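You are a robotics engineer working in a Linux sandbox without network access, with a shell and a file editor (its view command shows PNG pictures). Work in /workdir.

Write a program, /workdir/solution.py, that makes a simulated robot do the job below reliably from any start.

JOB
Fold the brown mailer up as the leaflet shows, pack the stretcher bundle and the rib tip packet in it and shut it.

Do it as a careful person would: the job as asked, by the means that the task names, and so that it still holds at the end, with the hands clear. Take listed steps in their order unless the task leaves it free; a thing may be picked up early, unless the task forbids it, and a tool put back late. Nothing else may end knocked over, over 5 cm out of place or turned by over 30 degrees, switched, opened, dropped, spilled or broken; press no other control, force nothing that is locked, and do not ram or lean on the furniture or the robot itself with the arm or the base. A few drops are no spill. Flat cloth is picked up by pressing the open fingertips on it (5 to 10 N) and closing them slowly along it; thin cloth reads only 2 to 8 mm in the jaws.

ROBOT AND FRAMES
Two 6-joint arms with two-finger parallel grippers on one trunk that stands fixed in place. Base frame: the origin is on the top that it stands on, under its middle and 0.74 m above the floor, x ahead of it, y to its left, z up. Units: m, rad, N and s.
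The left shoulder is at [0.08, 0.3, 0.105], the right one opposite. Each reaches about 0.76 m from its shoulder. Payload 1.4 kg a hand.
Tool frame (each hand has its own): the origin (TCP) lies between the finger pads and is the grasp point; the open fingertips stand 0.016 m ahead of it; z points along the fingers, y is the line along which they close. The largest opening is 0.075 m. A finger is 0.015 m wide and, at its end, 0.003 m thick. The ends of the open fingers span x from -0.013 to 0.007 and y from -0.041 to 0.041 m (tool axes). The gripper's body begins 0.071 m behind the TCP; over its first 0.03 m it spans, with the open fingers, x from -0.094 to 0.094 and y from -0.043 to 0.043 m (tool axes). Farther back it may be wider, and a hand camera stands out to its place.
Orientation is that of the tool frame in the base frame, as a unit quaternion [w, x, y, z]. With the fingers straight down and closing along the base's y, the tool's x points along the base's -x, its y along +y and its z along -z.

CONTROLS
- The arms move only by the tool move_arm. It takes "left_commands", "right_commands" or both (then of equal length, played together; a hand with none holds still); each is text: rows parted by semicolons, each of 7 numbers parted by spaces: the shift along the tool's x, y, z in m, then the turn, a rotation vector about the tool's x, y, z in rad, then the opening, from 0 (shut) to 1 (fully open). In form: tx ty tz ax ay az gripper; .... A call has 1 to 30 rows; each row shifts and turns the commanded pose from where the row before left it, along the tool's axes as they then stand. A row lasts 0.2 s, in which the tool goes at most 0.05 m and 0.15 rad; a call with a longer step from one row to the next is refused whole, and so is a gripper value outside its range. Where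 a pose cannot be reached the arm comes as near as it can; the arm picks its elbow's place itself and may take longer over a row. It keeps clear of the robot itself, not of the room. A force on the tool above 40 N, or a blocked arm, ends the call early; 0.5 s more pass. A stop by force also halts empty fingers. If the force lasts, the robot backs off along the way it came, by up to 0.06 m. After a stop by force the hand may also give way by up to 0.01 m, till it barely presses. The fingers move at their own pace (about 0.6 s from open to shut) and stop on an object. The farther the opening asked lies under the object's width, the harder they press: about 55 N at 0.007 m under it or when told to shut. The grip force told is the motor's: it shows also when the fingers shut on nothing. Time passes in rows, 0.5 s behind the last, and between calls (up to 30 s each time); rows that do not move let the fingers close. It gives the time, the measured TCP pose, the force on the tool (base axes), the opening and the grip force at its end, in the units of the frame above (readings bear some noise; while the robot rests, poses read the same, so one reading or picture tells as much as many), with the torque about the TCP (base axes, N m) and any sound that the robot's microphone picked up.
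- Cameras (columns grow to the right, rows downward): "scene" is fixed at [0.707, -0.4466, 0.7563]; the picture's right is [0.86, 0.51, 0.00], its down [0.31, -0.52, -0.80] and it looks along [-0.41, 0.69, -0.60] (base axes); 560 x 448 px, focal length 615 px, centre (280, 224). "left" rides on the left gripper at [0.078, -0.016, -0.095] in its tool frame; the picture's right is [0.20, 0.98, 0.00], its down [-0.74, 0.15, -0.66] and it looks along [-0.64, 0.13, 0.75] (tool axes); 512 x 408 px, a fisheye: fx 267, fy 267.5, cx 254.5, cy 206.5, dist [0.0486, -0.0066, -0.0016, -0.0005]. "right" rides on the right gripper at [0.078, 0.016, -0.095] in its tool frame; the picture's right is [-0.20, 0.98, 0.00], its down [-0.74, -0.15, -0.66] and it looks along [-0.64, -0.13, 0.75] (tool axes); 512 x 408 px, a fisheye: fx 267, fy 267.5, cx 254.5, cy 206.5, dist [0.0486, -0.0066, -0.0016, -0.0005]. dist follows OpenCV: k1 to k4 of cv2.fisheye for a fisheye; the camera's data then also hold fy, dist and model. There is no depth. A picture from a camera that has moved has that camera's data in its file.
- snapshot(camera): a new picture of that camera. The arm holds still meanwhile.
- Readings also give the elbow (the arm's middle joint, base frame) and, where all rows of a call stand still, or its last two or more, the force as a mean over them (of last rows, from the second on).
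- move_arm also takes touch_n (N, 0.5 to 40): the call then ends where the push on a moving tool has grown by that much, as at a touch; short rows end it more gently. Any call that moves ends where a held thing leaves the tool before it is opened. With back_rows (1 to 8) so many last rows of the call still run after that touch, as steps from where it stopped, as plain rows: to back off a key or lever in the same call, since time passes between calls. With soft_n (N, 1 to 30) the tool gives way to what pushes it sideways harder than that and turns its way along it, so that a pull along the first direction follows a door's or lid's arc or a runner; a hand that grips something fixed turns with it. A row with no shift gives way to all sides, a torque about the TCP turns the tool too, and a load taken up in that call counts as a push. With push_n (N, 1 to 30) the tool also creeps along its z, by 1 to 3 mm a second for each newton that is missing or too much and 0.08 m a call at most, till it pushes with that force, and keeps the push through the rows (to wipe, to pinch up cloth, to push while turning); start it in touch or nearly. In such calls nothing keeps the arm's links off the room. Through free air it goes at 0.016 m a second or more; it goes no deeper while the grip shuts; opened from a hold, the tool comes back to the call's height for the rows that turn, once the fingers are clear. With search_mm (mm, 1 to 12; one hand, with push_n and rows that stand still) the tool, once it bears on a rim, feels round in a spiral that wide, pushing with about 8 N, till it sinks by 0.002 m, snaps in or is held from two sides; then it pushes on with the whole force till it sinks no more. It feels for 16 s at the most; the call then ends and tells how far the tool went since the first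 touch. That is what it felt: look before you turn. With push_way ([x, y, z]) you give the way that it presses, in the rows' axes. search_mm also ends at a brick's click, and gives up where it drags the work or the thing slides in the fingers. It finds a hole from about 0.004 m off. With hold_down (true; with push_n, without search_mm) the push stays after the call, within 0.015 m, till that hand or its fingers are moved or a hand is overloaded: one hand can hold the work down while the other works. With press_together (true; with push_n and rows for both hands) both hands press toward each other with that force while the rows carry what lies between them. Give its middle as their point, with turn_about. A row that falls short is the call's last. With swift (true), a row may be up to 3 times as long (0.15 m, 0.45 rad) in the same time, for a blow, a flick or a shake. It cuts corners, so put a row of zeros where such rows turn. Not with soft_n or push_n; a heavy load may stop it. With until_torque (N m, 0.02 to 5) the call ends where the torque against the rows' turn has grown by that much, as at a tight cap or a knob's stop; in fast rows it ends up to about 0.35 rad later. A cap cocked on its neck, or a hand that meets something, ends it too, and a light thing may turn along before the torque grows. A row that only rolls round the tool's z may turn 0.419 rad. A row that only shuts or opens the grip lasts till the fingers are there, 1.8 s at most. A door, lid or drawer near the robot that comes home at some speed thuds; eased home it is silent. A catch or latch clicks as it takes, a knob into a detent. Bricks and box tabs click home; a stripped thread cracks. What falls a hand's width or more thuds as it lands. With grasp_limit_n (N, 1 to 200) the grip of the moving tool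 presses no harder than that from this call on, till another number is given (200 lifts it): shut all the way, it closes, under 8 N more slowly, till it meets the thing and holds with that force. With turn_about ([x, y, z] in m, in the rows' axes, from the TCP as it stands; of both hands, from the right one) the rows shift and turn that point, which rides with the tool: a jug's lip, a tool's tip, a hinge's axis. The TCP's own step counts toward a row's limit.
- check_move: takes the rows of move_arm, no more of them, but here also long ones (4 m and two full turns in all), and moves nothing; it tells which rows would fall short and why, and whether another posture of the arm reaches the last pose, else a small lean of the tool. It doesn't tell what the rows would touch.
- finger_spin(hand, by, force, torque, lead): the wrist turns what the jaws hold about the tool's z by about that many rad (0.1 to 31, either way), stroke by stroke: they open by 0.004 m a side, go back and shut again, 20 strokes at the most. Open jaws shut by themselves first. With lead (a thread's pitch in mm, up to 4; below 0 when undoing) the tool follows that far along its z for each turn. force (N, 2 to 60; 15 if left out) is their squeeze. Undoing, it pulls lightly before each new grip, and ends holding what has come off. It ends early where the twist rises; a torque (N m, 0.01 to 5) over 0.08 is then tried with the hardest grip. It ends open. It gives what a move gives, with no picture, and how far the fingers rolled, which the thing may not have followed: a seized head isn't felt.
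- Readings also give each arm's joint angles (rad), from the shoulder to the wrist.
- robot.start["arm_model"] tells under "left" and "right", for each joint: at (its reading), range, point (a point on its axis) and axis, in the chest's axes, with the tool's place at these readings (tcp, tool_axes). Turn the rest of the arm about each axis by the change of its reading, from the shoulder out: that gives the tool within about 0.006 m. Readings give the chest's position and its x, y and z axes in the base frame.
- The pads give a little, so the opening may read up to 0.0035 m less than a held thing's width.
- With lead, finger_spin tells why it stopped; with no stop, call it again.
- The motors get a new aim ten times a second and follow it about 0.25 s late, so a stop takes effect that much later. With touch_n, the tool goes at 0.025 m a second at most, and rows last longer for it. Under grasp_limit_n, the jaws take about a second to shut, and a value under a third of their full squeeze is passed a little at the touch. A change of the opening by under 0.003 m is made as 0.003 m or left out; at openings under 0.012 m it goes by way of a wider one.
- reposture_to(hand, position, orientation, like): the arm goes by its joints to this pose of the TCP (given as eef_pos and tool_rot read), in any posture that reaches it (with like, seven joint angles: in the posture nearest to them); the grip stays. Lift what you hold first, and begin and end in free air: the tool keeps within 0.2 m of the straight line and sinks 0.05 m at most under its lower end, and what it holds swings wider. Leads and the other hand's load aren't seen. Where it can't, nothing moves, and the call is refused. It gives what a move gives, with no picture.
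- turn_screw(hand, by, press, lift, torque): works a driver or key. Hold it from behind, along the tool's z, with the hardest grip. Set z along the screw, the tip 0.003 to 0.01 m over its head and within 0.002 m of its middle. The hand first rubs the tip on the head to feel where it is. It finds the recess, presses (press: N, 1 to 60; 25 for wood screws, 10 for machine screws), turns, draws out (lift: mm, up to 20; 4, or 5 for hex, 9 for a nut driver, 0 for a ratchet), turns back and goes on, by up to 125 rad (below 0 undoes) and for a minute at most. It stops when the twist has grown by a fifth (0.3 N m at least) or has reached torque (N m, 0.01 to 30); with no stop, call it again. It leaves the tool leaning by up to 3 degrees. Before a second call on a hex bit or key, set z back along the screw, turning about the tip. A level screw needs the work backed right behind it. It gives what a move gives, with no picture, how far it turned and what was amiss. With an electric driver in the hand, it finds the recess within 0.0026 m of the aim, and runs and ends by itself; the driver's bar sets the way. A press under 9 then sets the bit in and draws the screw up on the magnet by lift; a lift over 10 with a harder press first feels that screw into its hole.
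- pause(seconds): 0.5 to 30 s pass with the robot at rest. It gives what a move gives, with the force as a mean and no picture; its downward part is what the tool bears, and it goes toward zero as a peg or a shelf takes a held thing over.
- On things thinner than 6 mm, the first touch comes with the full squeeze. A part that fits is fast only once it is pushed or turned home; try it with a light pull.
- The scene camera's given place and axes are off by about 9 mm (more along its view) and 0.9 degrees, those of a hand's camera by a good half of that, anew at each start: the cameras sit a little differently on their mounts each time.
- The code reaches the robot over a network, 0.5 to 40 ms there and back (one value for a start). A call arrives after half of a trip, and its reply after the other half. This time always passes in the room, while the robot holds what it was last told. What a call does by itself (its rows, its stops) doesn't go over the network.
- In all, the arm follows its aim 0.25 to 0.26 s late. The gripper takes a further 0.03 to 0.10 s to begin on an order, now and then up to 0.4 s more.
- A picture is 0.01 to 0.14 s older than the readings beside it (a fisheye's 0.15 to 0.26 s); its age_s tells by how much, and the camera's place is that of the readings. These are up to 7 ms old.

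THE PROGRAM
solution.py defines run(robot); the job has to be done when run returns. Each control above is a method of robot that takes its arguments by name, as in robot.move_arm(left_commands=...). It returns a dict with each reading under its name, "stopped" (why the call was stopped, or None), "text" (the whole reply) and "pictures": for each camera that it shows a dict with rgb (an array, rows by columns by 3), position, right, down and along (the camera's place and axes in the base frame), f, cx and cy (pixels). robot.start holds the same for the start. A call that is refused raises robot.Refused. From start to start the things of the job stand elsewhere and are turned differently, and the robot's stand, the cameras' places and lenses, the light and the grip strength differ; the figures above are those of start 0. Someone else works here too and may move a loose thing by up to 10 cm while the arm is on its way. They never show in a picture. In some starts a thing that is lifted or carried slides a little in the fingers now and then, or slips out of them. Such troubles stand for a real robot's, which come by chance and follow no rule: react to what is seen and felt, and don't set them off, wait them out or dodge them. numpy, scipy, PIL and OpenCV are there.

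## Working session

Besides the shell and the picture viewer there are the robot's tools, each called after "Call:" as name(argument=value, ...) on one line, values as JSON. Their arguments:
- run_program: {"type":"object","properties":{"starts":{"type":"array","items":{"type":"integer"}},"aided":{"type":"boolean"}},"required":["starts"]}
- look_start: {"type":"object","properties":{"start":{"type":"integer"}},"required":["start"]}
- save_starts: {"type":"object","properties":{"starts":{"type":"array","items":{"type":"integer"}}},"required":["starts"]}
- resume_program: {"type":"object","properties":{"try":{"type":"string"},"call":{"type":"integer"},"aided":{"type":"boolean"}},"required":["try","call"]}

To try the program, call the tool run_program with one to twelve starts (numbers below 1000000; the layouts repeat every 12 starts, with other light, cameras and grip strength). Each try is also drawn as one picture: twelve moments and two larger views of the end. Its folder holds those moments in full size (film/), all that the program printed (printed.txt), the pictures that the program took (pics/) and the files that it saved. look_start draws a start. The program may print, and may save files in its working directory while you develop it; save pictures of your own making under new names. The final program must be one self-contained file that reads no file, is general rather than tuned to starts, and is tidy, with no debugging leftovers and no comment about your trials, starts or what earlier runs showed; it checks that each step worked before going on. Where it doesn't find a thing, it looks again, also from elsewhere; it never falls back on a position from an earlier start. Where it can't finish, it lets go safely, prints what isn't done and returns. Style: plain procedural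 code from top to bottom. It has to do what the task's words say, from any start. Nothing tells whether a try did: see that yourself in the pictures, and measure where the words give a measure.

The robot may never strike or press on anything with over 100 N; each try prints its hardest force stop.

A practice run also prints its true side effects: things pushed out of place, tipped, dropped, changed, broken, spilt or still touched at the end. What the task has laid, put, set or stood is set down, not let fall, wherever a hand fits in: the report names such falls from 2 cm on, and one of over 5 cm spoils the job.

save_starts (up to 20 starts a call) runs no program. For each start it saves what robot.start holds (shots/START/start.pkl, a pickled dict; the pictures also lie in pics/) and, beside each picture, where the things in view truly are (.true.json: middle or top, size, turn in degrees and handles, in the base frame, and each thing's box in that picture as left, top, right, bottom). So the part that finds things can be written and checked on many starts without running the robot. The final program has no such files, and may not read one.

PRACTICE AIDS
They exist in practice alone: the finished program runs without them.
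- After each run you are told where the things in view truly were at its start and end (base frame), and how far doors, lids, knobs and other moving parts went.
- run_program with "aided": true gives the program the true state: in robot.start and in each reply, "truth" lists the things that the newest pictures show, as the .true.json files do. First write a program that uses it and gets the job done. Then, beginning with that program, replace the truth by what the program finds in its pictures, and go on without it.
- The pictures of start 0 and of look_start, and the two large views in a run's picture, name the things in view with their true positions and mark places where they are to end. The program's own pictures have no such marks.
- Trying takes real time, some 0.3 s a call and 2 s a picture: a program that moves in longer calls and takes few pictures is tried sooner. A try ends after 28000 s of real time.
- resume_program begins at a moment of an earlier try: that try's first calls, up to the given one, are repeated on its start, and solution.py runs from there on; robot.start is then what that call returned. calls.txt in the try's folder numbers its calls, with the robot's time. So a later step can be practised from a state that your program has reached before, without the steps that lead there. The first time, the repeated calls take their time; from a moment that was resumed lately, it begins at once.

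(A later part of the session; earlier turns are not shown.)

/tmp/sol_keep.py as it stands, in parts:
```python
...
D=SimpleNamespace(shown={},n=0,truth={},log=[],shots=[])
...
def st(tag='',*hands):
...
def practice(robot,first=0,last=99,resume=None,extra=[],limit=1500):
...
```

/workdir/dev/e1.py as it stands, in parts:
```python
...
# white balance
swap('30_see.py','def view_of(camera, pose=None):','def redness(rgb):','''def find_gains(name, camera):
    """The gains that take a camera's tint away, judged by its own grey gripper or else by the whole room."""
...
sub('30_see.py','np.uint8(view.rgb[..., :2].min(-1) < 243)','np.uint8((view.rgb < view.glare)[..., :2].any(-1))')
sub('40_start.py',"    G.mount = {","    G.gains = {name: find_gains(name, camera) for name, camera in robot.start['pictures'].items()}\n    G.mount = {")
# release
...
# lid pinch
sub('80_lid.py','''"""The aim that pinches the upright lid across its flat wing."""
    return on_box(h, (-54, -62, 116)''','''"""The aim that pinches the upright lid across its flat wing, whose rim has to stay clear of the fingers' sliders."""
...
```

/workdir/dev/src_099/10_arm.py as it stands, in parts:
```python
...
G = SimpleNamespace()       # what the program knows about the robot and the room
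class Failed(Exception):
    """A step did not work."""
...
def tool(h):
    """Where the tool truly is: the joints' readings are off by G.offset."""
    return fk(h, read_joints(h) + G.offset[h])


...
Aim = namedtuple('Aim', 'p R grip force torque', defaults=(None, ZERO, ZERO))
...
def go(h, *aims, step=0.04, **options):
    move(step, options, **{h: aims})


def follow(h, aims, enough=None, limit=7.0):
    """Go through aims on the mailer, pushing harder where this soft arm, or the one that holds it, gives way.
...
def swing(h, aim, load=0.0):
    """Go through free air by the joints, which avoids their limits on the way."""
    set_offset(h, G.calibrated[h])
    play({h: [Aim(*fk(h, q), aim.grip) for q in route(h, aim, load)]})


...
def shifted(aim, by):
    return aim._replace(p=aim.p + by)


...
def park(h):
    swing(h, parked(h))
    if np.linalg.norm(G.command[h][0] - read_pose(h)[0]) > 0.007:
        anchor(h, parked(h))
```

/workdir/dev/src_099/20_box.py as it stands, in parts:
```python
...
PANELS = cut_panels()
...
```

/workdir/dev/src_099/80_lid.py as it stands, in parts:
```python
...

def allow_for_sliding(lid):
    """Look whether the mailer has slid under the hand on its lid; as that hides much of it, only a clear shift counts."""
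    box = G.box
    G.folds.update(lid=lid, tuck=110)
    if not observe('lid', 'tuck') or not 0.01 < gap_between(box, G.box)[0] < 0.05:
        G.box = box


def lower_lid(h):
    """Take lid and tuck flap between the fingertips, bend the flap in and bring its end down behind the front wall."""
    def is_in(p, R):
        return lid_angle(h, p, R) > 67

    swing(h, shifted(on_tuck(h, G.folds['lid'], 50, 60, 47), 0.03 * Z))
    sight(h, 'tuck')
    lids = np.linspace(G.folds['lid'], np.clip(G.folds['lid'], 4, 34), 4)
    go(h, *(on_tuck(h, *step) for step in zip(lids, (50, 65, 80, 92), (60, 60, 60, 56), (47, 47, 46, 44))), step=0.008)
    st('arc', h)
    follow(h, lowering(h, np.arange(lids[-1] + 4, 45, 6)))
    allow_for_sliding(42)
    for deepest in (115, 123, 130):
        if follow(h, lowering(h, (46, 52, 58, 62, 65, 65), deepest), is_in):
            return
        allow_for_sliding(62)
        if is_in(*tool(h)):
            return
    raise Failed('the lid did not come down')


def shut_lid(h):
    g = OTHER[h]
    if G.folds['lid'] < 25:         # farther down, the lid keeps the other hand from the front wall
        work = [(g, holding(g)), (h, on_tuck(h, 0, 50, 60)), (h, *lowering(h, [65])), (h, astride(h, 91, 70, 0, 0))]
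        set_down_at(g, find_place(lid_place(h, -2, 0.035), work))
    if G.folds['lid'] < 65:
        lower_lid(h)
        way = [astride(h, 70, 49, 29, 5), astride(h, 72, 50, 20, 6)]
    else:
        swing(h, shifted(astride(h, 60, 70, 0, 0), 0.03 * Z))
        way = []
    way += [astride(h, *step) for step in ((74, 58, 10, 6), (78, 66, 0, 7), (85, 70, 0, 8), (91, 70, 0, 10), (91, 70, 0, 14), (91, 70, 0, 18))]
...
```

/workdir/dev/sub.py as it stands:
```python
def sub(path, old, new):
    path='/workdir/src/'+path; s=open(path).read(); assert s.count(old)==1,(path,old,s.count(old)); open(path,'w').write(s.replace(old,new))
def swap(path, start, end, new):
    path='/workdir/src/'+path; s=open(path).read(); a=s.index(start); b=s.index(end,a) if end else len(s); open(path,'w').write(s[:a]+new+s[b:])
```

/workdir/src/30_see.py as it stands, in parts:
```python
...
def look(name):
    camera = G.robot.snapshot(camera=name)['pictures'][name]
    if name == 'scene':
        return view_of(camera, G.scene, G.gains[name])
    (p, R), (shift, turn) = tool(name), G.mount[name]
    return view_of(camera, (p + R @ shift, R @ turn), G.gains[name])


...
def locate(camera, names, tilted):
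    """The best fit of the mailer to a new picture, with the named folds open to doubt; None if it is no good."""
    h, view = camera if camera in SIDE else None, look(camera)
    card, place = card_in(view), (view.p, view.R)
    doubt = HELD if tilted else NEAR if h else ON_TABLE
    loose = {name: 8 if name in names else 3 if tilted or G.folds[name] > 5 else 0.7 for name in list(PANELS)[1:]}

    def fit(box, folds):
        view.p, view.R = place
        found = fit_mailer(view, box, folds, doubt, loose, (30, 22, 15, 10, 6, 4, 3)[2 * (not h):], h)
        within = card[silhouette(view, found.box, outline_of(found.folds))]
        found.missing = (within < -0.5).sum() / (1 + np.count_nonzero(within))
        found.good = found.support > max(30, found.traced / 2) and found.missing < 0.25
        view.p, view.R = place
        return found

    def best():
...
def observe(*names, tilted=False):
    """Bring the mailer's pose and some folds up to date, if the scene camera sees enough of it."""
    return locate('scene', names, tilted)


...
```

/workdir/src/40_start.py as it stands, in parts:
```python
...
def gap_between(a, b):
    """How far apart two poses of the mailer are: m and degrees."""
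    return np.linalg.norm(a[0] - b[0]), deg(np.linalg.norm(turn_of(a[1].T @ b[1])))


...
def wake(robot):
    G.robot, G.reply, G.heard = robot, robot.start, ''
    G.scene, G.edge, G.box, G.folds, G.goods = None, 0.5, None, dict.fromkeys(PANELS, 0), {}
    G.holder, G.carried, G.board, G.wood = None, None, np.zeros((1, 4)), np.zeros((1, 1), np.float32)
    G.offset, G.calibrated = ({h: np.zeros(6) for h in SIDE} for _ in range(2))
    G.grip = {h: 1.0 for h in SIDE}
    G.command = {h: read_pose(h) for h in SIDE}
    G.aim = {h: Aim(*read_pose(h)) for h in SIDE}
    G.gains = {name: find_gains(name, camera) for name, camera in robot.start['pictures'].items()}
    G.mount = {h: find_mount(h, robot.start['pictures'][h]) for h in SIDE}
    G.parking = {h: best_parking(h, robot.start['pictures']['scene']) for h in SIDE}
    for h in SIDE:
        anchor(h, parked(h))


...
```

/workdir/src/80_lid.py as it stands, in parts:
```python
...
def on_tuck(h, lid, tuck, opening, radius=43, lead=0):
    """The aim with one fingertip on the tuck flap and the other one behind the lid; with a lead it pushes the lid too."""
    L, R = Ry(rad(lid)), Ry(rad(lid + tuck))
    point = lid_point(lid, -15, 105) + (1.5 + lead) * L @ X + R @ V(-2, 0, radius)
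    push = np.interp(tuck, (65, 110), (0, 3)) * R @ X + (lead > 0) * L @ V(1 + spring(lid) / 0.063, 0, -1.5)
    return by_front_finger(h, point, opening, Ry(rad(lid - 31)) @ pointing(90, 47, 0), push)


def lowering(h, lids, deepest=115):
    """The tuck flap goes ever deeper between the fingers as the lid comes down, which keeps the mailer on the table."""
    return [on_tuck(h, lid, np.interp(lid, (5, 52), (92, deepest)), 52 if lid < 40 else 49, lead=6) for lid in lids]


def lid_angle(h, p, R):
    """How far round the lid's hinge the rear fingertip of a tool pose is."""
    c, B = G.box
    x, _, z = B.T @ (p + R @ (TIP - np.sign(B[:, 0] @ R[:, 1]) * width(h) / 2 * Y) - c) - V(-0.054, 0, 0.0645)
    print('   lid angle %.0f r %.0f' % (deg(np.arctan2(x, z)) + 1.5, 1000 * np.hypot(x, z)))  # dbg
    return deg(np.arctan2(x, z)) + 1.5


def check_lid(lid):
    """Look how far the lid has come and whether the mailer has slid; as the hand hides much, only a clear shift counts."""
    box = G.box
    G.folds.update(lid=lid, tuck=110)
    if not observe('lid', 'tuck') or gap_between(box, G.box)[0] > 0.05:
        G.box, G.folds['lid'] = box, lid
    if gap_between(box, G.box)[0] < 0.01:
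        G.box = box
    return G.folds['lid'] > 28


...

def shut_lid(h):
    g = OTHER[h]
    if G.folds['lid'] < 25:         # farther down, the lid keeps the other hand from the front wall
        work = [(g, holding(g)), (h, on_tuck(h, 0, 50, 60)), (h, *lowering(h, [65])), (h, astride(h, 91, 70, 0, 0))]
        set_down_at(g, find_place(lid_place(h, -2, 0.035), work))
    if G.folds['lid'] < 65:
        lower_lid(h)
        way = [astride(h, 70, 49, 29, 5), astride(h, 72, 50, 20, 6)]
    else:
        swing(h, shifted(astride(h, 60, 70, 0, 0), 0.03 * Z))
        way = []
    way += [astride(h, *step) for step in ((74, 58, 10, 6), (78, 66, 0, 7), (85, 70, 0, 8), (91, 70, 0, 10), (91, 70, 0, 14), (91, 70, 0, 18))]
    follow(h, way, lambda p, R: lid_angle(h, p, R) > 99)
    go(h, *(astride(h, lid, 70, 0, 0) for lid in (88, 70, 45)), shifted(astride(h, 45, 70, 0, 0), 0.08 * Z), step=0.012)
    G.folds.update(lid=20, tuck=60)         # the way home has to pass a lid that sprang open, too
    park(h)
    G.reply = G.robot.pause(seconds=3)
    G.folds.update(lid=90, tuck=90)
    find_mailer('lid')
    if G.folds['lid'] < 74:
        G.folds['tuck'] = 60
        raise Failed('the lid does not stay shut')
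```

View /workdir/pics/m.png

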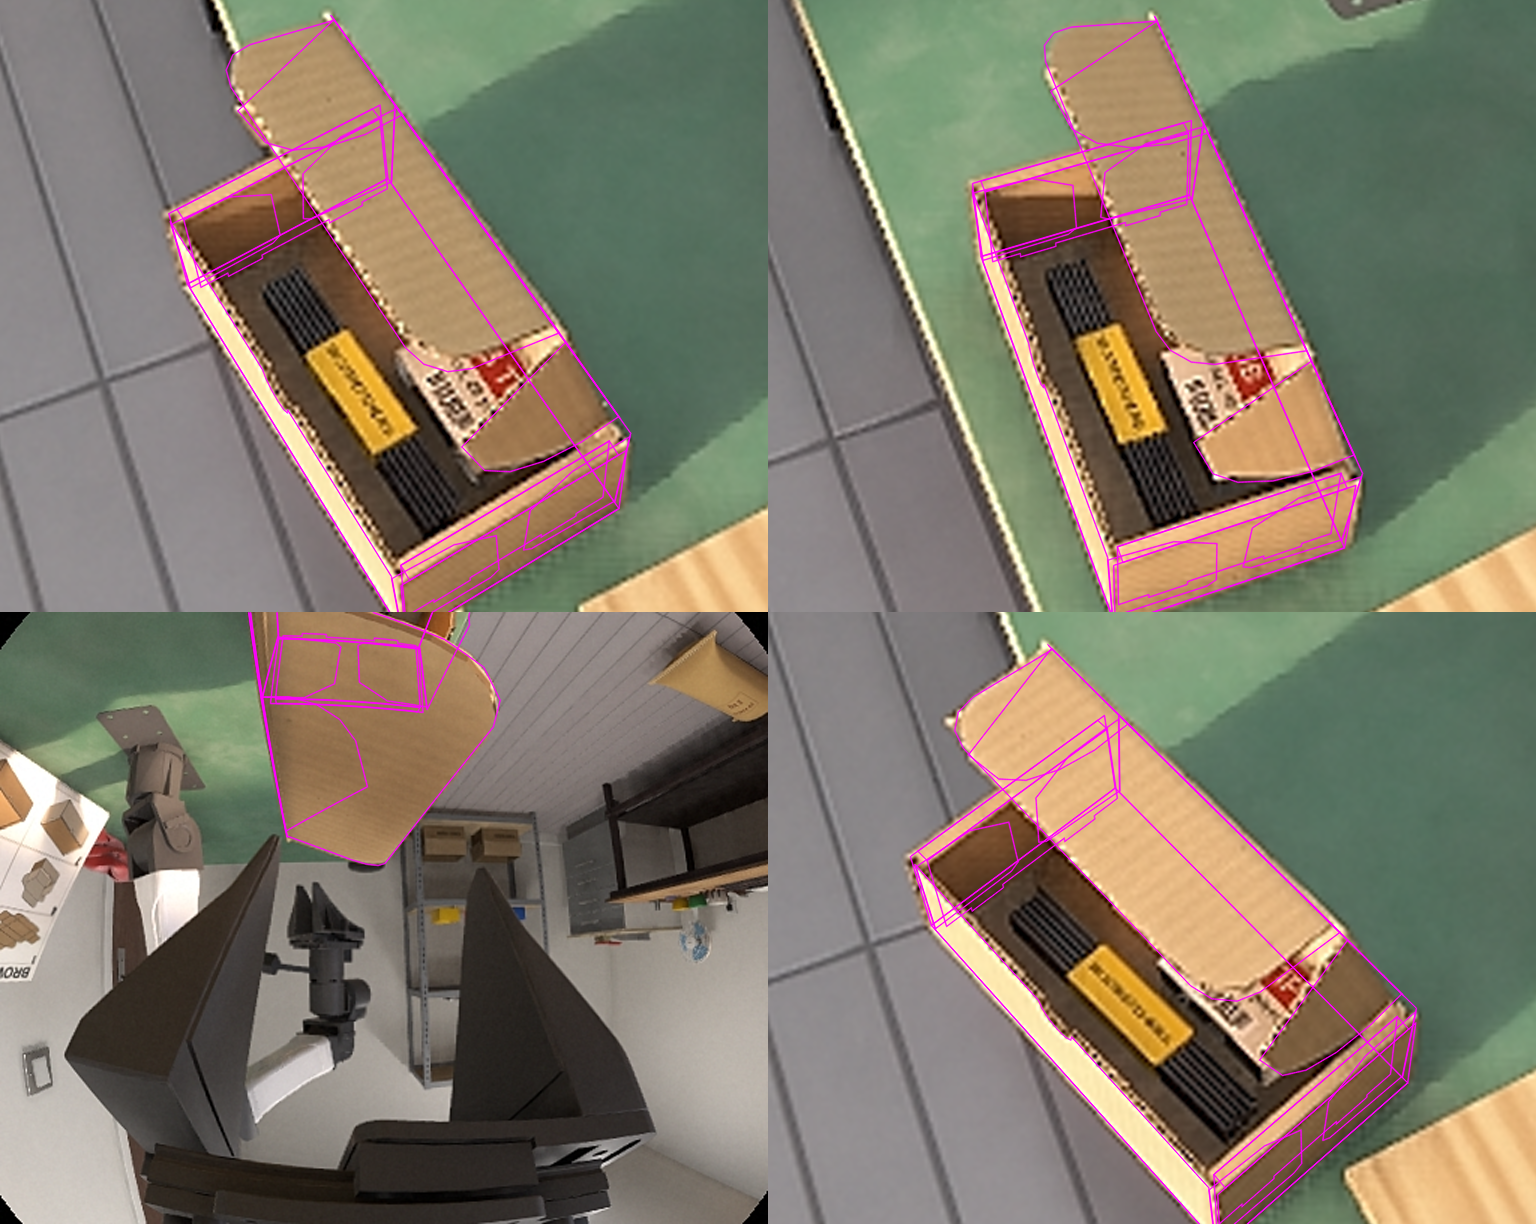

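```bash
cd /workdir && cat src/60_sides.py; sed -n '/^def fold_front/,$p' src/50_walls.py
```

```text
# ---------------------------------------------------------------- the side walls

def pointing(heading, elevation, roll):
    """Tool axes with the fingers pointing down at `elevation` toward a heading, their broad side `roll` right of up."""
    z = V(cosd(elevation) * cosd(heading), cosd(elevation) * sind(heading), -sind(elevation))
    right = V(sind(heading), -cosd(heading), 0)
    return frame(z, np.cross(cosd(roll) * np.cross(right, z) + sind(roll) * right, z))


def ear_way(h, wall):
    """The aims with which the shut fingertips push an ear round its crease, nearly flat against its wall."""
    s, height, radius = (1, 28, 34) if wall == 'front' else (-1, np.interp(G.folds['back'], (75, 88), (23, 27)), 31.5)
    R = pointing(78, 40, 0) if s > 0 else pointing(136, 54, -155)
    hinge = V(s * (54 + height / np.tan(rad(G.folds[wall]))), -97.3, height)
    aims = []
    for angle in (-30 if s > 0 else -26, 0, 30, 60, 90, 115, 140, 158, 172):
        out, ahead = V(-s * sind(angle), -cosd(angle), 0), V(-s * cosd(angle), sind(angle), 0)
        point = hinge + (radius + 8 * (angle < 0)) * out - 4 * ahead
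        aims.append(on_box(h, point, R, 0.0, 290 / radius * spring(max(angle, 0)) * ahead, tip=TIP))
    return aims


def holding(g, box=None, press=8.0):
    """The aim of the hand that holds the front wall upright."""
    return on_front(g, 88, -50, 35, press=press, box=box)


def hold_at(g, box):
    """Slide the mailer to a place by its front wall and hold it down there."""
    if G.holder == OTHER[g]:
        leave(G.holder)
    if not G.holder:
        take(g, lambda: holding(g, press=0)._replace(grip=0.5))
        G.holder = g
    go(g, holding(g, press=0), *(holding(g, blend(G.box, box, t), 0) for t in (0.33, 0.67, 1)), holding(g, box), step=0.02)
    check_pinch(g)
    G.box = box
    observe()


def set_down_at(g, box):
    """Leave the mailer at a place."""
    shift, turn = gap_between(G.box, box)
    if shift > 0.015 or turn > 6:
        hold_at(g, box)
    if G.holder:
        leave(G.holder)
        observe()


def beside(h, aim, out, up):
    """An aim shifted out to the hand's own side of the mailer, and up (mm)."""
    return shifted(aim, G.box[1] @ V(0, out * SIDE[h], up) / 1000)


def fold_ear(h, wall):
    swing(h, beside(h, ear_way(h, wall)[0], 70, 24))
    sight(h)
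    way = ear_way(h, wall)
    go(h, way[0], step=0.02)
    st('at ear', h)
    go(h, *way[1:], step=0.01)
    st('ear', h)
    square = way[4]._replace(force=ZERO)
    go(h, way[6]._replace(force=way[6].force / 2), square, beside(h, square, 70, 24), step=0.015)
    G.folds['%s %s ear' % (h, wall)] = 90


# The inner fingertip's way round a side flap: its x, y and z and the opening (mm), the fingers' elevation and
# their tilt toward the front wall (degrees), and the push along y and z (N).
SCOOP = ((6, -245, 22, 0, 30, 0, 0, 0), (6, -197, 18, 0, 30, 0, 0, 0), (6, -180, 68, 0, 30, 0, 1, 1),
         (6, -160, 85, 20, 32, 0, 1, 1), (6, -145, 93, 42, 35, 0, 1, 0.5), (6, -128, 98, 62, 39, 0, 1.2, 0.5),
         (6, -100, 100, 62, 46, 0, 1.5, 0), (6, -76, 95, 62, 48, 0, 1.5, -1), (6, -64, 87, 56, 50, 0, 0.5, -1.5),
         (6, -62, 75, 50, 62, 0, 0.5, -2), (6, -190, 100, 62, 52, 0, 0, 0))
OVER = ((8, -180, 88, 62, 68, 18, 0, 0), (8, -145, 90, 62, 64, 18, 0.5, 0), (8, -112, 100, 62, 56, 18, 1.2, 0),
        (8, -76, 95, 62, 52, 18, 1.5, -1))
OVER_CURLED = ((8, -150, 92, 70, 42, 18, 0, 0), (8, -120, 92, 70, 41, 18, 0, 0), (8, -88, 92, 70, 41, 18, 1.5, 0),
               (8, -57, 92, 68, 44, 18, 2.5, 0))
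DOWN = ((8, -64, 86, 55, 52, 18, 0.5, -1.5), (8, -62, 73, 48, 65, 18, 0.5, -2), (6, -62, 55, 43, 80, 15, 0.5, -3),
        (4, -64, 38, 40, 90, 10, 0, -2), (3, -68, 28, 35, 90, 7, 0, -1), (3, -81, 28, 22, 90, 7, 0, 0))


def roll_aim(h, x, y, z, opening, elevation, tilt, *push):
    R = Ry(rad(tilt)) @ pointing(np.interp(elevation, (40, 60), (85, 90)), elevation, 90)
    return on_box(h, (x, y, z), R, opening / 75, V(0, *push), tip=TIP + opening / 2000 * Y)


def side_place(h):
    """Where a hand can fold the ears and the flap on its own side."""
    box = placed(h, min(0.26, G.edge - 0.08), *((0.09, 10) if h == G.first else (0.03, 15)))
    aims = [beside(h, ear_way(h, wall)[k], out, out / 3) for wall in ('front', 'back') for k, out in ((0, 70), (0, 0), (4, 70), (4, 0), (8, 0))]
    aims += [beside(h, roll_aim(h, *SCOOP[k]), 0, up) for k, up in ((0, 45), (0, 0), (9, 0), (-1, 0))]
    return find_place(box, [(OTHER[h], holding(OTHER[h]))] + [(h, aim) for aim in aims])


def fold_ears(h):
    hold_at(OTHER[h], side_place(h))
    fold_ear(h, 'front')
    fold_ear(h, 'back')
    park(h)
    if h == G.first:
        G.folds['back'] = 56
    expect({h + ' front ear': 90, h + ' back ear': 90})


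def lift_flap(h):
    """Get under the side flap while the other hand tips the mailer, and curl it, so that it stays up by itself."""
    g, G.heard = OTHER[h], ''
    if min(G.folds[h + ' front ear'], G.folds[h + ' back ear']) < 60:
        fold_ears(h)
    hold_at(g, side_place(h))
    swing(h, beside(h, roll_aim(h, *SCOOP[0]), 0, 45))
    level = G.box
    sight(h)
    way = [roll_aim(h, *point) for point in SCOOP]
    go(g, holding(g, level, 0), holding(g, rolled(h, level, 17, 141 if h == G.first else 101), 0.5), step=0.015)
    st('rolled', g)
    go(h, *way[:2], step=0.015)
    go(g, holding(g, level), step=0.015)
    st('level', h, g)
    go(h, *way[2:-1], step=0.013)
    st('curl', h)
    go(h, *way[8:5:-1], way[-1], step=0.015)
    park(h)
    G.folds[h + ' top'] = 30
    expect({h + ' outer': 48})


def tip_on_box(h):
    """Where the middle between the fingertips is in the mailer's frame (mm), written for the right hand."""
    (p, R), (c, B) = tool(h), G.box
    return for_hand(h, 1000 * B.T @ (p + R @ TIP - c), R)[0]


def on_wall(h, y, z, opening, push=0):
    """The aim with the fingers astride a side wall."""
    return roll_aim(h, 3, y + opening / 2, z, opening, 90, 7, 0, -push)


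def squeeze(h):
    """Squeeze the inner wall upright. Its tabs scrape over the floor and stick, so the grip is eased and renewed."""
    go(h, on_wall(h, -96, 31, 0), step=0.01)
    for _ in range(6):
        set_grip(h, 0, grasp_limit_n=200)
        st('squeezed %.0fN' % G.reply[h + '_gripper_force'], h)
        if width(h) < 0.011:
            return
        set_grip(h, 0, grasp_limit_n=8)
        st('eased %.0fN' % G.reply[h + '_gripper_force'], h)


def seat_tabs(h):
    """Squeeze the side wall and rub it down with a light grip, until its tabs click."""
    for _ in range(4):
        squeeze(h)
        wall = tip_on_box(h)[1]
        set_grip(h, 0, grasp_limit_n=13)
        for push in (23, 30):
            if 'click' not in G.heard and width(h) < 0.012:
                go(h, *[on_wall(h, wall, 28, 0, push)] * 2, step=0.005)
                st('rubbed %.0fN' % G.reply[h + '_gripper_force'], h)
        go(h, on_wall(h, wall, 28, 0), step=0.01)
        set_grip(h, 0.22, grasp_limit_n=200)
        st('opened', h)
        if 'click' in G.heard:
            break
    go(h, on_wall(h, wall, 31, 23), on_wall(h, wall, 88, 24), step=0.02)


def on_far_ear(h, angle, grip=None, press=0.0):
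    """The aim that pinches the hand's own back ear from above, with the back wall at `angle`."""
    up, inward = V(-cosd(angle), 0, sind(angle)), V(sind(angle), 0, cosd(angle))
    R = frame(sind(39) * Y - cosd(39) * up, inward)
    return on_box(h, V(-54, -126, 1.5) + 44 * up, R, grip, -press * Z, np.cross(0.035 * Y - 0.042 * up, -press * Z))


def roll_way(h):
    return [roll_aim(h, *point) for point in (OVER if G.folds[h + ' inner'] < 40 else OVER_CURLED) + DOWN]


def rolling_work(h):
    way = roll_way(h)
    return [(h, aim) for aim in (backed(way[0], 0.03), *way[::3], on_wall(h, -96, 28, 0, 30))]


def square_back(g):
    """Hold the back wall upright, since its ear would else keep the first side wall from clicking home."""
    work = [(g, holding(g)), (g, backed(on_far_ear(g, 55), 0.06)), (g, on_far_ear(g, 88)), *rolling_work(OTHER[g])]
    set_down_at(g, find_place(placed(g, min(0.28, G.edge - 0.04), -0.035, 27), work))
    take(g, lambda: on_far_ear(g, G.folds['back'], 0.5), 'back', distance=0.06)
    G.holder = g
    go(g, *(on_far_ear(g, a, press=6) for a in np.linspace(G.folds['back'], 89, 4)), step=0.015)
    st('square', g)
    G.folds['back'] = 87
    observe()


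def roll_flap(h):
    """Roll the side flap over the ears, until the fingers stand astride the wall."""
    g = OTHER[h]
    if h == G.first:
        square_back(g)
    else:
        hold_at(g, find_place(side_place(h), [(g, holding(g)), *rolling_work(h)]))
    swing(h, backed(roll_way(h)[0], 0.03))
    sight(h)
    way = roll_way(h)
    go(h, *way[:4], step=0.013)
    st('over', h)
    go(h, *way[4:9], step=0.01)
    st('astride', h)
    follow(h, way[8:])
    if tip_on_box(h)[2] > 45:
        raise Failed('the fingers did not get astride the side wall')
    G.folds[h + ' outer'] = 90
    if h != G.first:
        leave(g)


def lock_side(h):
    """Roll the side flap in and press its tabs home."""
    if 'click' not in G.heard:
        roll_flap(h)
        G.folds.update({h + ' outer': 51, h + ' top': 52, h + ' inner': 63})
        seat_tabs(h)
        if 'click' not in G.heard:
            raise Failed('the side wall did not click home')
    G.folds.update({h + ' outer': 90, h + ' top': 83, h + ' inner': 97, 'back': 88})
    park(h)
    if G.holder:
        leave(G.holder)
    observe()
def fold_front():
    """Fold the front wall far over and hold it there for a while, so that it then stands upright."""
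    h = G.first
    if G.folds['front'] < 60:
        drag_to_edge()

    def pinch():
        aim = on_front(h, G.folds['front'], 60, 38, 0.45)
        return aim._replace(R=aim.R @ Rz(rad(-4) * SIDE[h]))

    take(h, pinch, distance=0.066, rise=0.1)
    home = find_place(placed(h, min(0.28, G.edge - 0.04), 0.14, 0), [(h, on_front(h, a, 60, 38)) for a in (90, 145)])
    start = G.folds['front']
    go(h, *(on_front(h, a, 60, 38, press=2 + spring(a) / 0.1, moment=spring(a), box=blend(G.box, home, (a - max(40, start)) / 65))
            for a in np.arange(148, start, -5)[::-1]), step=0.02)
    st('fold', h)
    G.box, G.folds['front'] = home, 60
    check_pinch(h)
    G.reply = G.robot.pause(seconds=30)
    st('held', h)
    go(h, *(on_front(h, a, 60, 38, press=(a - 80) / 10, moment=(a - 88) / 100) for a in range(138, 87, -10)), step=0.02)
    G.folds.update({'front': 88, 'left front ear': -14, 'right front ear': -14})
    leave(h)
    observe()


def on_back_ear(h, angle, grip=None, press=0.0, moment=0.0, box=None):
    """The aim that pinches the hand's own back ear, and the wing beside it, with the back wall at `angle`."""
    up, outward = V(-cosd(angle), 0, sind(angle)), V(-sind(angle), 0, -cosd(angle))
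    bent = turned(-rad(np.interp(angle, (115, 150), (0, 14))) * up)
    R = bent @ frame(sind(57) * Y - cosd(57) * up, outward)
    torque = np.cross(0.035 * Y - 0.046 * up, -press * Z) + moment * Y
    return on_box(h, V(-54, -97, 1.5) + 46 * up - 23 * bent @ Y, R, grip, -press * Z, torque, box=box)


def back_way(h):
    return [on_back_ear(h, a, None, 3 + spring(a) / 0.1, spring(a)) for a in range(65, 156, 5)]


def rolled(h, box, angle, pivot):
    """The mailer with a hand's own side lifted, turned about a line `pivot` mm beyond its middle."""
    point, R = for_hand(h, pivot / 1000 * Y, Rx(-rad(angle)))
    return box[0] + box[1] @ (point - R @ point), box[1] @ R


def way_down(h, tipped, home):
    """The tipped mailer's poses on its way down to the table, each with the share of that way.

    Its far side is lifted first, since the table bends the ear and the flap there up into each other's way.
    It keeps its distance from the robot until the lid has risen."""
    lifted = rolled(h, tipped, -8, -120)
    way = [(t, blend(lifted, home, t)) for t in np.linspace(0, 1, 6)]
    return [(t, (p + (t - t ** 3) * max(0, lifted[0][0] - home[0][0]) * X, R)) for t, (p, R) in way]


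def back_places(h):
    """Where the blank is tipped, and where its back wall is folded; on the way the lid rises past the robot."""
    outlines = [outline_of({**G.folds, 'back': 62 * t})[::3] for t, _ in way_down(h, G.box, G.box)]

    def sweep(raised, home):
        way = way_down(h, rolled(h, raised, 22, 141), home)
        return np.vstack([points_of(box, outline) for (_, box), outline in zip(way, outlines)])

    pinch, folding = on_back_ear(h, 0, box=rolled(h, G.box, 22, 141)), [(h, aim) for aim in back_way(h)[::6]]
    tipping = [(h, pinch), (h, backed(pinch, 0.05))]
    usual = placed(h, min(0.29, G.edge - 0.025), 0.125, 8)
    home = find_place(usual, folding, lambda box: points_of(box, outlines[-1]))
    for _ in range(2):
        raised = find_place(placed(h, 0.34, 0.125, 15), tipping, lambda box: sweep(box, home), range(-2, 3))
        home = find_place(usual, folding, lambda box: sweep(raised, box), range(-2, 1 + int((G.edge - usual[0][0] - 0.01) * 100)))
    return raised, home


def fold_back():
    """One hand tips the blank by its front wall, so that the other can pinch the back ear and fold the wall by it."""
    h, g = G.first, OTHER[G.first]

    def handle(box, press=0.0):
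        return on_front(g, 88, 0, 25, press=press, box=box)

    take(g, lambda: handle(G.box)._replace(grip=0.5))
    G.holder = g
    raised, home = back_places(h)
    go(g, *(handle(rolled(h, blend(G.box, raised, t), 25 * t, 141)) for t in np.linspace(0.2, 1, 5)), step=0.015)
    st('raised', g)
    check_pinch(g)
    p, R = rolled(h, raised, 22, 141)
    G.box = p + (tool(g)[0] - G.aim[g].p) * [1, 1, 0], R
    G.folds.update({g + ' outer': 12, g + ' top': 6, g + ' inner': 5})
    observe(tilted=True)
    take(h, lambda: on_back_ear(h, G.folds['back'], 0.5), distance=0.05, tilted=True)
    way = [(t, max(0, G.folds['back']) * (1 - t) + 62 * t, box) for t, box in way_down(h, G.box, home)]
    move(0.012, **{h: [on_back_ear(h, a, None, 2 * t ** 3 + spring(a) / 0.1, spring(a), box) for t, a, box in way],
                   g: [handle(box, 3 * t ** 3) for t, a, box in way]})
    st('down', h, g)
    G.box = home
    G.folds.update({'back': 62, g + ' outer': 0, g + ' top': 0, g + ' inner': 0})
    check_pinch(h)
    leave(g)
    go(h, *back_way(h), step=0.02)
    st('fold', h)
    check_pinch(h)
    go(h, *(on_back_ear(h, a, press=(a - 80) / 10, moment=(a - 85) / 100) for a in range(145, 84, -10)), step=0.02)
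    G.folds['back'] = 74
    leave(h)
    observe()
```

```bash
cd /workdir/dev && python3 - <<'E'
from sub import *
swap('80_lid.py','def check_lid','def shut_lid','''def allow_for_sliding(lid):
    """Look whether the mailer has slid under the hand on its lid; as that hides much of it, only a clear shift counts."""
    box = G.box
    G.folds.update(lid=lid, tuck=110)
    if not observe('lid', 'tuck') or not 0.01 < gap_between(box, G.box)[0] < 0.05:
        G.box = box


def jam(h):
    """1 if the hand is too far back, so that the tuck flap wedges it; -1 if its rear finger stands on the flap; else 0."""
    p, R = tool(h)
    behind, _, below = G.box[1].T @ (G.aim[h].p - p)
    return (lid_angle(h, p, R) < 38) * (-1 if below < -0.016 else int(behind > 0.0085))


def lower_lid(h):
    """Take lid and tuck flap between the fingertips, bend the flap in and bring its end down behind the front wall."""
    def is_in(p, R):
        return lid_angle(h, p, R) > 67

    swing(h, shifted(on_tuck(h, G.folds['lid'], 50, 60, 47), 0.03 * Z))
    sight(h, 'tuck')
    G.box = G.box[0] + G.lid_shift * G.box[1] @ X, G.box[1]
    lids = np.linspace(G.folds['lid'], np.clip(G.folds['lid'], 4, 34), 4)
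    go(h, *(on_tuck(h, *step) for step in zip(lids, (50, 65, 80, 92), (60, 60, 60, 56), (47, 47, 46, 44))), step=0.008)
    st('arc', h)
    if follow(h, lowering(h, np.arange(lids[-1] + 4, 45, 6)), lambda p, R: jam(h)):
        G.lid_shift += 0.006 * jam(h)
    else:
        allow_for_sliding(42)
        for deepest in (115, 123, 130):
            if G.box[0][0] > G.edge - 0.025:
                break
            if follow(h, lowering(h, (46, 52, 58, 62, 65, 65), deepest), is_in):
                return
            allow_for_sliding(62)
            if is_in(*tool(h)):
                return
    opened = Aim(*tool(h), 70 / 75)
    go(h, opened, opened, shifted(opened, 0.09 * Z), step=0.012)
    G.folds.update(lid=np.clip(G.folds['lid'], 0, 30), tuck=60, back=90)
    park(h)
    raise Failed('the lid did not come down')


''')
sub('30_see.py','''for name in list(PANELS)[1:]}
''','''for name in list(PANELS)[1:]}
    if 'lid' in names:      # the side walls then hold the back wall, whose tilt would else pass for the lid's
        loose['back'] = 0.3
''')
sub('40_start.py','''    G.offset, G.calibrated = (''','''    G.lid_shift = 0.0
    G.offset, G.calibrated = (''')
E
cat > x1.py <<'E'
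_sight=sight
G.lid_shift=0.0
def sight(h,*names,**k):
    _sight(h,*names,**k)
    if names==('tuck',): G.box=(G.box[0]-0.008*G.box[1]@X,G.box[1])
def linger():
    G.reply=G.robot.pause(seconds=10); look('scene')
def run(robot): practice(robot,first=13,resume='101_start*/s*',extra=[linger])
D.patience=3
E
cd ..; dev/mk dev/x1.py
```

```text
(no output)
```

Call:
resume_program(try="101_start238", call=338, aided=true)

```text
start 238: the program ran to its end; ended at 958 s after 63 calls; force stops 0; side effects: none; picture: runs/103_start238/film.png
truly, at the start (base frame, m): brown mailer middle [0.238, -0.134, 0.002], turned 110.0 degrees; stretcher bundle middle [0.125, 0.153, 0.018], turned -172.0 degrees; brown mailer inside top [0.234, -0.135, 0.003], turned 110.0 degrees; rib tip packet middle [0.267, 0.168, 0.019], turned 99.0 degrees; brown mailer left front ear middle [0.359, -0.219, 0.002], turned to -0.0 degrees (shut 90.0, open 0.0); brown mailer left inner wall middle [0.307, -0.323, 0.002], turned to 0.0 degrees (shut 90.0, open 0.0); brown mailer left wall top middle [0.295, -0.291, 0.002], turned to 0.0 degrees (shut 90.0, open 0.0); brown mailer left outer wall middle [0.283, -0.258, 0.002], turned to -0.0 degrees (shut 90.0, open 0.0); brown mailer left back ear middle [0.201, -0.276, 0.002], turned to 0.0 degrees (shut 90.0, open 0.0); brown mailer front wall middle [0.318, -0.104, 0.002], turned to 0.0 degrees (shut 90.0, open 0.0); goods board middle [0.17, 0.158, 0.005], turned 96.0 degrees; brown mailer back wall middle [0.157, -0.163, 0.002], turned to -0.0 degrees (shut 90.0, open 0.0); brown mailer left lid wing middle [0.117, -0.298, 0.002], turned to 0.0 degrees (shut 90.0, open 0.0); brown mailer right front ear middle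 [0.275, 0.009, 0.002], turned to -0.0 degrees (shut 90.0, open 0.0); brown mailer right inner wall middle [0.169, 0.056, 0.002], turned to 0.0 degrees (shut 90.0, open 0.0); brown mailer lid middle [0.079, -0.192, 0.002], turned to -0.0 degrees (shut 90.0, open 0.0)
truly, at the end (base frame, m): brown mailer middle [0.285, -0.036, 0.002], turned 91.0 degrees; stretcher bundle middle [0.31, -0.039, 0.012], turned 91.0 degrees; brown mailer inside top [0.281, -0.036, 0.003], turned 91.0 degrees; rib tip packet middle [0.261, -0.014, 0.013], turned 90.0 degrees; goods board middle [0.17, 0.158, 0.005], turned 96.0 degrees; brown mailer left wall top middle [0.286, -0.134, 0.065], turned to 81.6 degrees (shut 90.0, open 0.0); brown mailer left outer wall middle [0.286, -0.137, 0.033], turned to 89.6 degrees (shut 90.0, open 0.0); brown mailer left inner wall middle [0.286, -0.13, 0.035], turned to 97.6 degrees (shut 90.0, open 0.0)
truly, parts that move: brown mailer left front ear turns from 90 (shut) to 0 (open) degrees: -0 at the start, -0 to 89.5 on the way, 89.5 at the end; brown mailer left inner wall turns from 90 (shut) to 0 (open) degrees: 0 at the start, 0 to 97.7 on the way, 97.6 at the end; brown mailer left wall top turns from 90 (shut) to 0 (open) degrees: 0 at the start, 0 to 81.6 on the way, 81.6 at the end; brown mailer left outer wall turns from 90 (shut) to 0 (open) degrees: -0 at the start, -0 to 89.6 on the way, 89.6 at the end; brown mailer left back ear turns from 90 (shut) to 0 (open) degrees: 0 at the start, 0 to 89.5 on the way, 89.5 at the end; brown mailer front wall turns from 90 (shut) to 0 (open) degrees: 0 at the start, 0 to 91.2 on the way, 89.1 at the end; brown mailer back wall turns from 90 (shut) to 0 (open) degrees: -0 at the start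, -0 to 91.2 on the way, 91.2 at the end; brown mailer left lid wing turns from 90 (shut) to 0 (open) degrees: 0 at the start, 0 to 89 on the way, 89 at the end
all done 402 ['355 the lid: the lid did not come down.', '369 the lid: the lid did not come down.']
```

```bash
cd /workdir && grep -v "lid angle" runs/103_start238/log.txt | cut -c1-170 | head -90
```

```text
resume 101_start238/s339
   place [0. 0. 0.] 0 0
   341 S 309/338 m0.11 moved 9 err [0 0 0] -0.6 
   345 S 383/427 m0.13 moved 1 err [ 0 -1  0] 0.1 
   347 L 145/178 m0.00 moved 5 err [-2 -5  0] 0.5  dq [-0.2 -0.2 -0.2 -0.5  0.3  0.2]
348 arc box 278,-32,0 th 1 |fw=91 bw=91 l=6 lt=84 Lfe=90? Lbe=90 Low=90 Lwt=83 Liw=96 Llw=88 Rfe=90? Rbe=90? Row=90? Rwt=82 Riw=98 Rlw=88 | l tip [-27  13 164] err [ 1 -2
349 follow [0. 0. 0.] box 278,-32,0 th 1 |l=10 lt=102 | l tip [-10  16 152] err [4 1 1] 2deg w52.3
350 follow [-0.8 -0.2  0.1] box 278,-32,0 th 1 |lt=113 | l tip [ -4  16 142] err [ 3  1 -2] 2deg w51.9
351 follow [-1.6  0.1  0.9] box 278,-32,0 th 1 |lt=121 | l tip [ -1  17 134] err [-1  2 -3] 1deg w51.9
352 follow [-1.6  0.   1.3] box 278,-32,0 th 1 |l=6 lt=124 | l tip [ -3  17 124] err [-9  2 -4] 2deg w52.3
Trouble with the lid: the lid did not come down.
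355 FAILED box 278,-32,0 th 1 |fw=91? bw=91? lt=68? Lfe=90? Lbe=90? Low=90? Lwt=83? Liw=96? Llw=88? Rfe=90? Rbe=90? Row=90 Rwt=82 Riw=98 Rlw=88 | l tip [-10 554 119] err 
   358 S 374/407 m0.11 moved 12 err [ 1 -1  0] -0.1 
   place [0. 0. 0.] 0 0
   360 L 130/165 m0.01 moved 6 err [-5 -2  0] -0.9  dq [-0.3 -0.  -0.1 -0.4  0.8 -0.7]
361 arc box 278,-32,0 th 1 |l=5 lt=86 | l tip [-28  13 163] err [ 0 -2  9] 1deg w56.6
362 follow [0. 0. 0.] box 278,-32,0 th 1 |l=7 lt=104 | l tip [ -9  18 149] err [ 6  3 -2] 2deg w52.6
363 follow [-1.5  0.1  0.8] box 278,-32,0 th 1 |lt=116 | l tip [ -7  19 140] err [ 0  4 -5] 1deg w52.6
364 follow [-1.7 -0.1  1.4] box 279,-32,0 th 1 |l=9 lt=120 | l tip [ -3  18 134] err [-3  3 -3] 1deg w51.1
365 follow [-1.2 -0.7  1.3] box 279,-32,0 th 1 |l=11 lt=125 | l tip [  1  17 127] err [-6  2 -2] 1deg w51.5
366 follow [-0.4 -1.   1.2] box 279,-32,0 th 1 | | l tip [  0  16 119] err [-11   1  -2] 2deg w51.1
Trouble with the lid: the lid did not come down.
369 FAILED box 280,-32,0 th 1 |fw=91? bw=91? lt=71? Lfe=90? Lbe=90? Low=90? Lwt=83? Liw=96? Llw=88? Rfe=90? Rbe=90? Row=90 Rwt=82 Riw=98 Rlw=88 | l tip [-26 553 120] err 
   372 S 375/416 m0.11 moved 9 err [ 0 -1  0] -0.6 
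   place [0. 0. 0.] 0 0
   374 L 140/179 m0.01 moved 6 err [-3 -6  0] -0.6  dq [-0.2 -0.   0.  -0.   0.5 -0.1]
375 arc box 280,-32,0 th 1 |l=4 lt=90 | l tip [-27  16 159] err [1 1 5] 0deg w56.2
376 follow [0. 0. 0.] box 280,-32,0 th 1 |l=8 lt=101 | l tip [-14  20 147] err [ 0  5 -3] 1deg w52.3
377 follow [-0.  -0.9  0. ] box 285,-33,0 th 0 |l=10 lt=110 | l tip [ -6  19 139] err [ 0  4 -5] 1deg w51.9
378 follow [-0.3 -1.2  0.6] box 285,-34,0 th 0 |l=14 lt=113 | l tip [ -2  17 134] err [-2  2 -3] 1deg w51.9
379 follow [-0.1 -1.4  0.9] box 285,-34,0 th 1 |l=19 lt=116 | l tip [  4  16 127] err [-2  1 -2] 0deg w51.9
380 follow [ 0.2 -1.5  1. ] box 285,-34,0 th 1 |l=24 | l tip [  9  15 121] err [-2  0  1] 0deg w51.9
381 follow [ 0.6 -1.7  0.6] box 285,-34,0 th 1 |l=30 | l tip [ 15  16 114] err [0 1 2] 1deg w52.3
382 follow [ 0.8 -2.2  0. ] box 287,-34,0 th 0 |l=38 lt=124 | l tip [ 18  14 104] err [-1 -1  1] 1deg w47.6
   383 S 133/157 m0.12 moved 9 err [0 2 0] -0.1 lt-14
384 follow [0. 0. 0.] box 287,-34,0 th 0 |l=40 | l tip [ 19  15 100] err [-1  0  0] 1deg w47.2
385 follow [0.1 0.2 0.2] box 287,-34,0 th 0 |l=47 | l tip [22 14 92] err [ 0 -1  0] 1deg w47.2
386 follow [0.1 0.3 0.3] box 287,-34,0 th 0 |l=54 lt=126 | l tip [24 15 83] err [ 0  0 -1] 0deg w47.6
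387 follow [0.1 0.5 0.6] box 287,-34,0 th 0 |l=58 | l tip [24 15 78] err [-1  0  0] 0deg w47.6
388 follow [0. 0. 0.] box 287,-34,0 th 0 |l=61 | l tip [26 14 76] err [ 0 -1  0] 1deg w47.6
389 follow [-0.   0.3  0.2] box 287,-34,0 th 0 |l=67 lt=119 | l tip [31 14 74] err [ 2 -1 -3] 1deg w48.4
390 follow [-0.3  0.8  1.1] box 286,-34,0 th 1 |lt=105 | l tip [32 16 76] err [-2  1 -3] 2deg w57.7
391 follow [-0.   0.9  1.6] box 285,-34,0 th 1 |l=70 | l tip [27 20 74] err [-12   4  -5] 5deg w65.9
392 follow [1.6 0.1 1.3] box 285,-34,0 th 1 |l=81 lt=98 | l tip [30 22 67] err [-13   6  -4] 4deg w70.2
393 follow [ 3.4 -1.4  0.4] box 294,-39,0 th 1 |l=86 lt=93 | l tip [40 17 65] err [-4  2  0] 2deg w70.2
394 follow [ 4.1 -2.2 -0.4] box 294,-39,0 th 1 |fw=89 | l tip [40 17 64] err [-4  2 -1] 2deg w70.2
395 follow [ 4.7 -2.8 -0.8] box 294,-39,0 th 1 |l=88 lt=92 | l tip [40 18 63] err [-4  2 -2] 2deg w70.2
   400 S 426/450 m0.05 moved 14 err [ 1 -1  0] -0.4 l-4
400 == 13 the lid done t=945 box 294,-39,0 th 1 |fw=89? bw=91? l=88? lt=92? Lfe=90? Lbe=90? Low=90? Lwt=83? Liw=96? Llw=89? Rfe=90? Rbe=90? Row=90 Rwt=82 Riw=98 Rlw=89
402 == linger done t=958 box 294,-39,0 th 1 |fw=89? bw=91? l=88? lt=92? Lfe=90? Lbe=90? Low=90? Lwt=83? Liw=96? Llw=89? Rfe=90? Rbe=90? Row=90 Rwt=82 Riw=98 Rlw=89
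```

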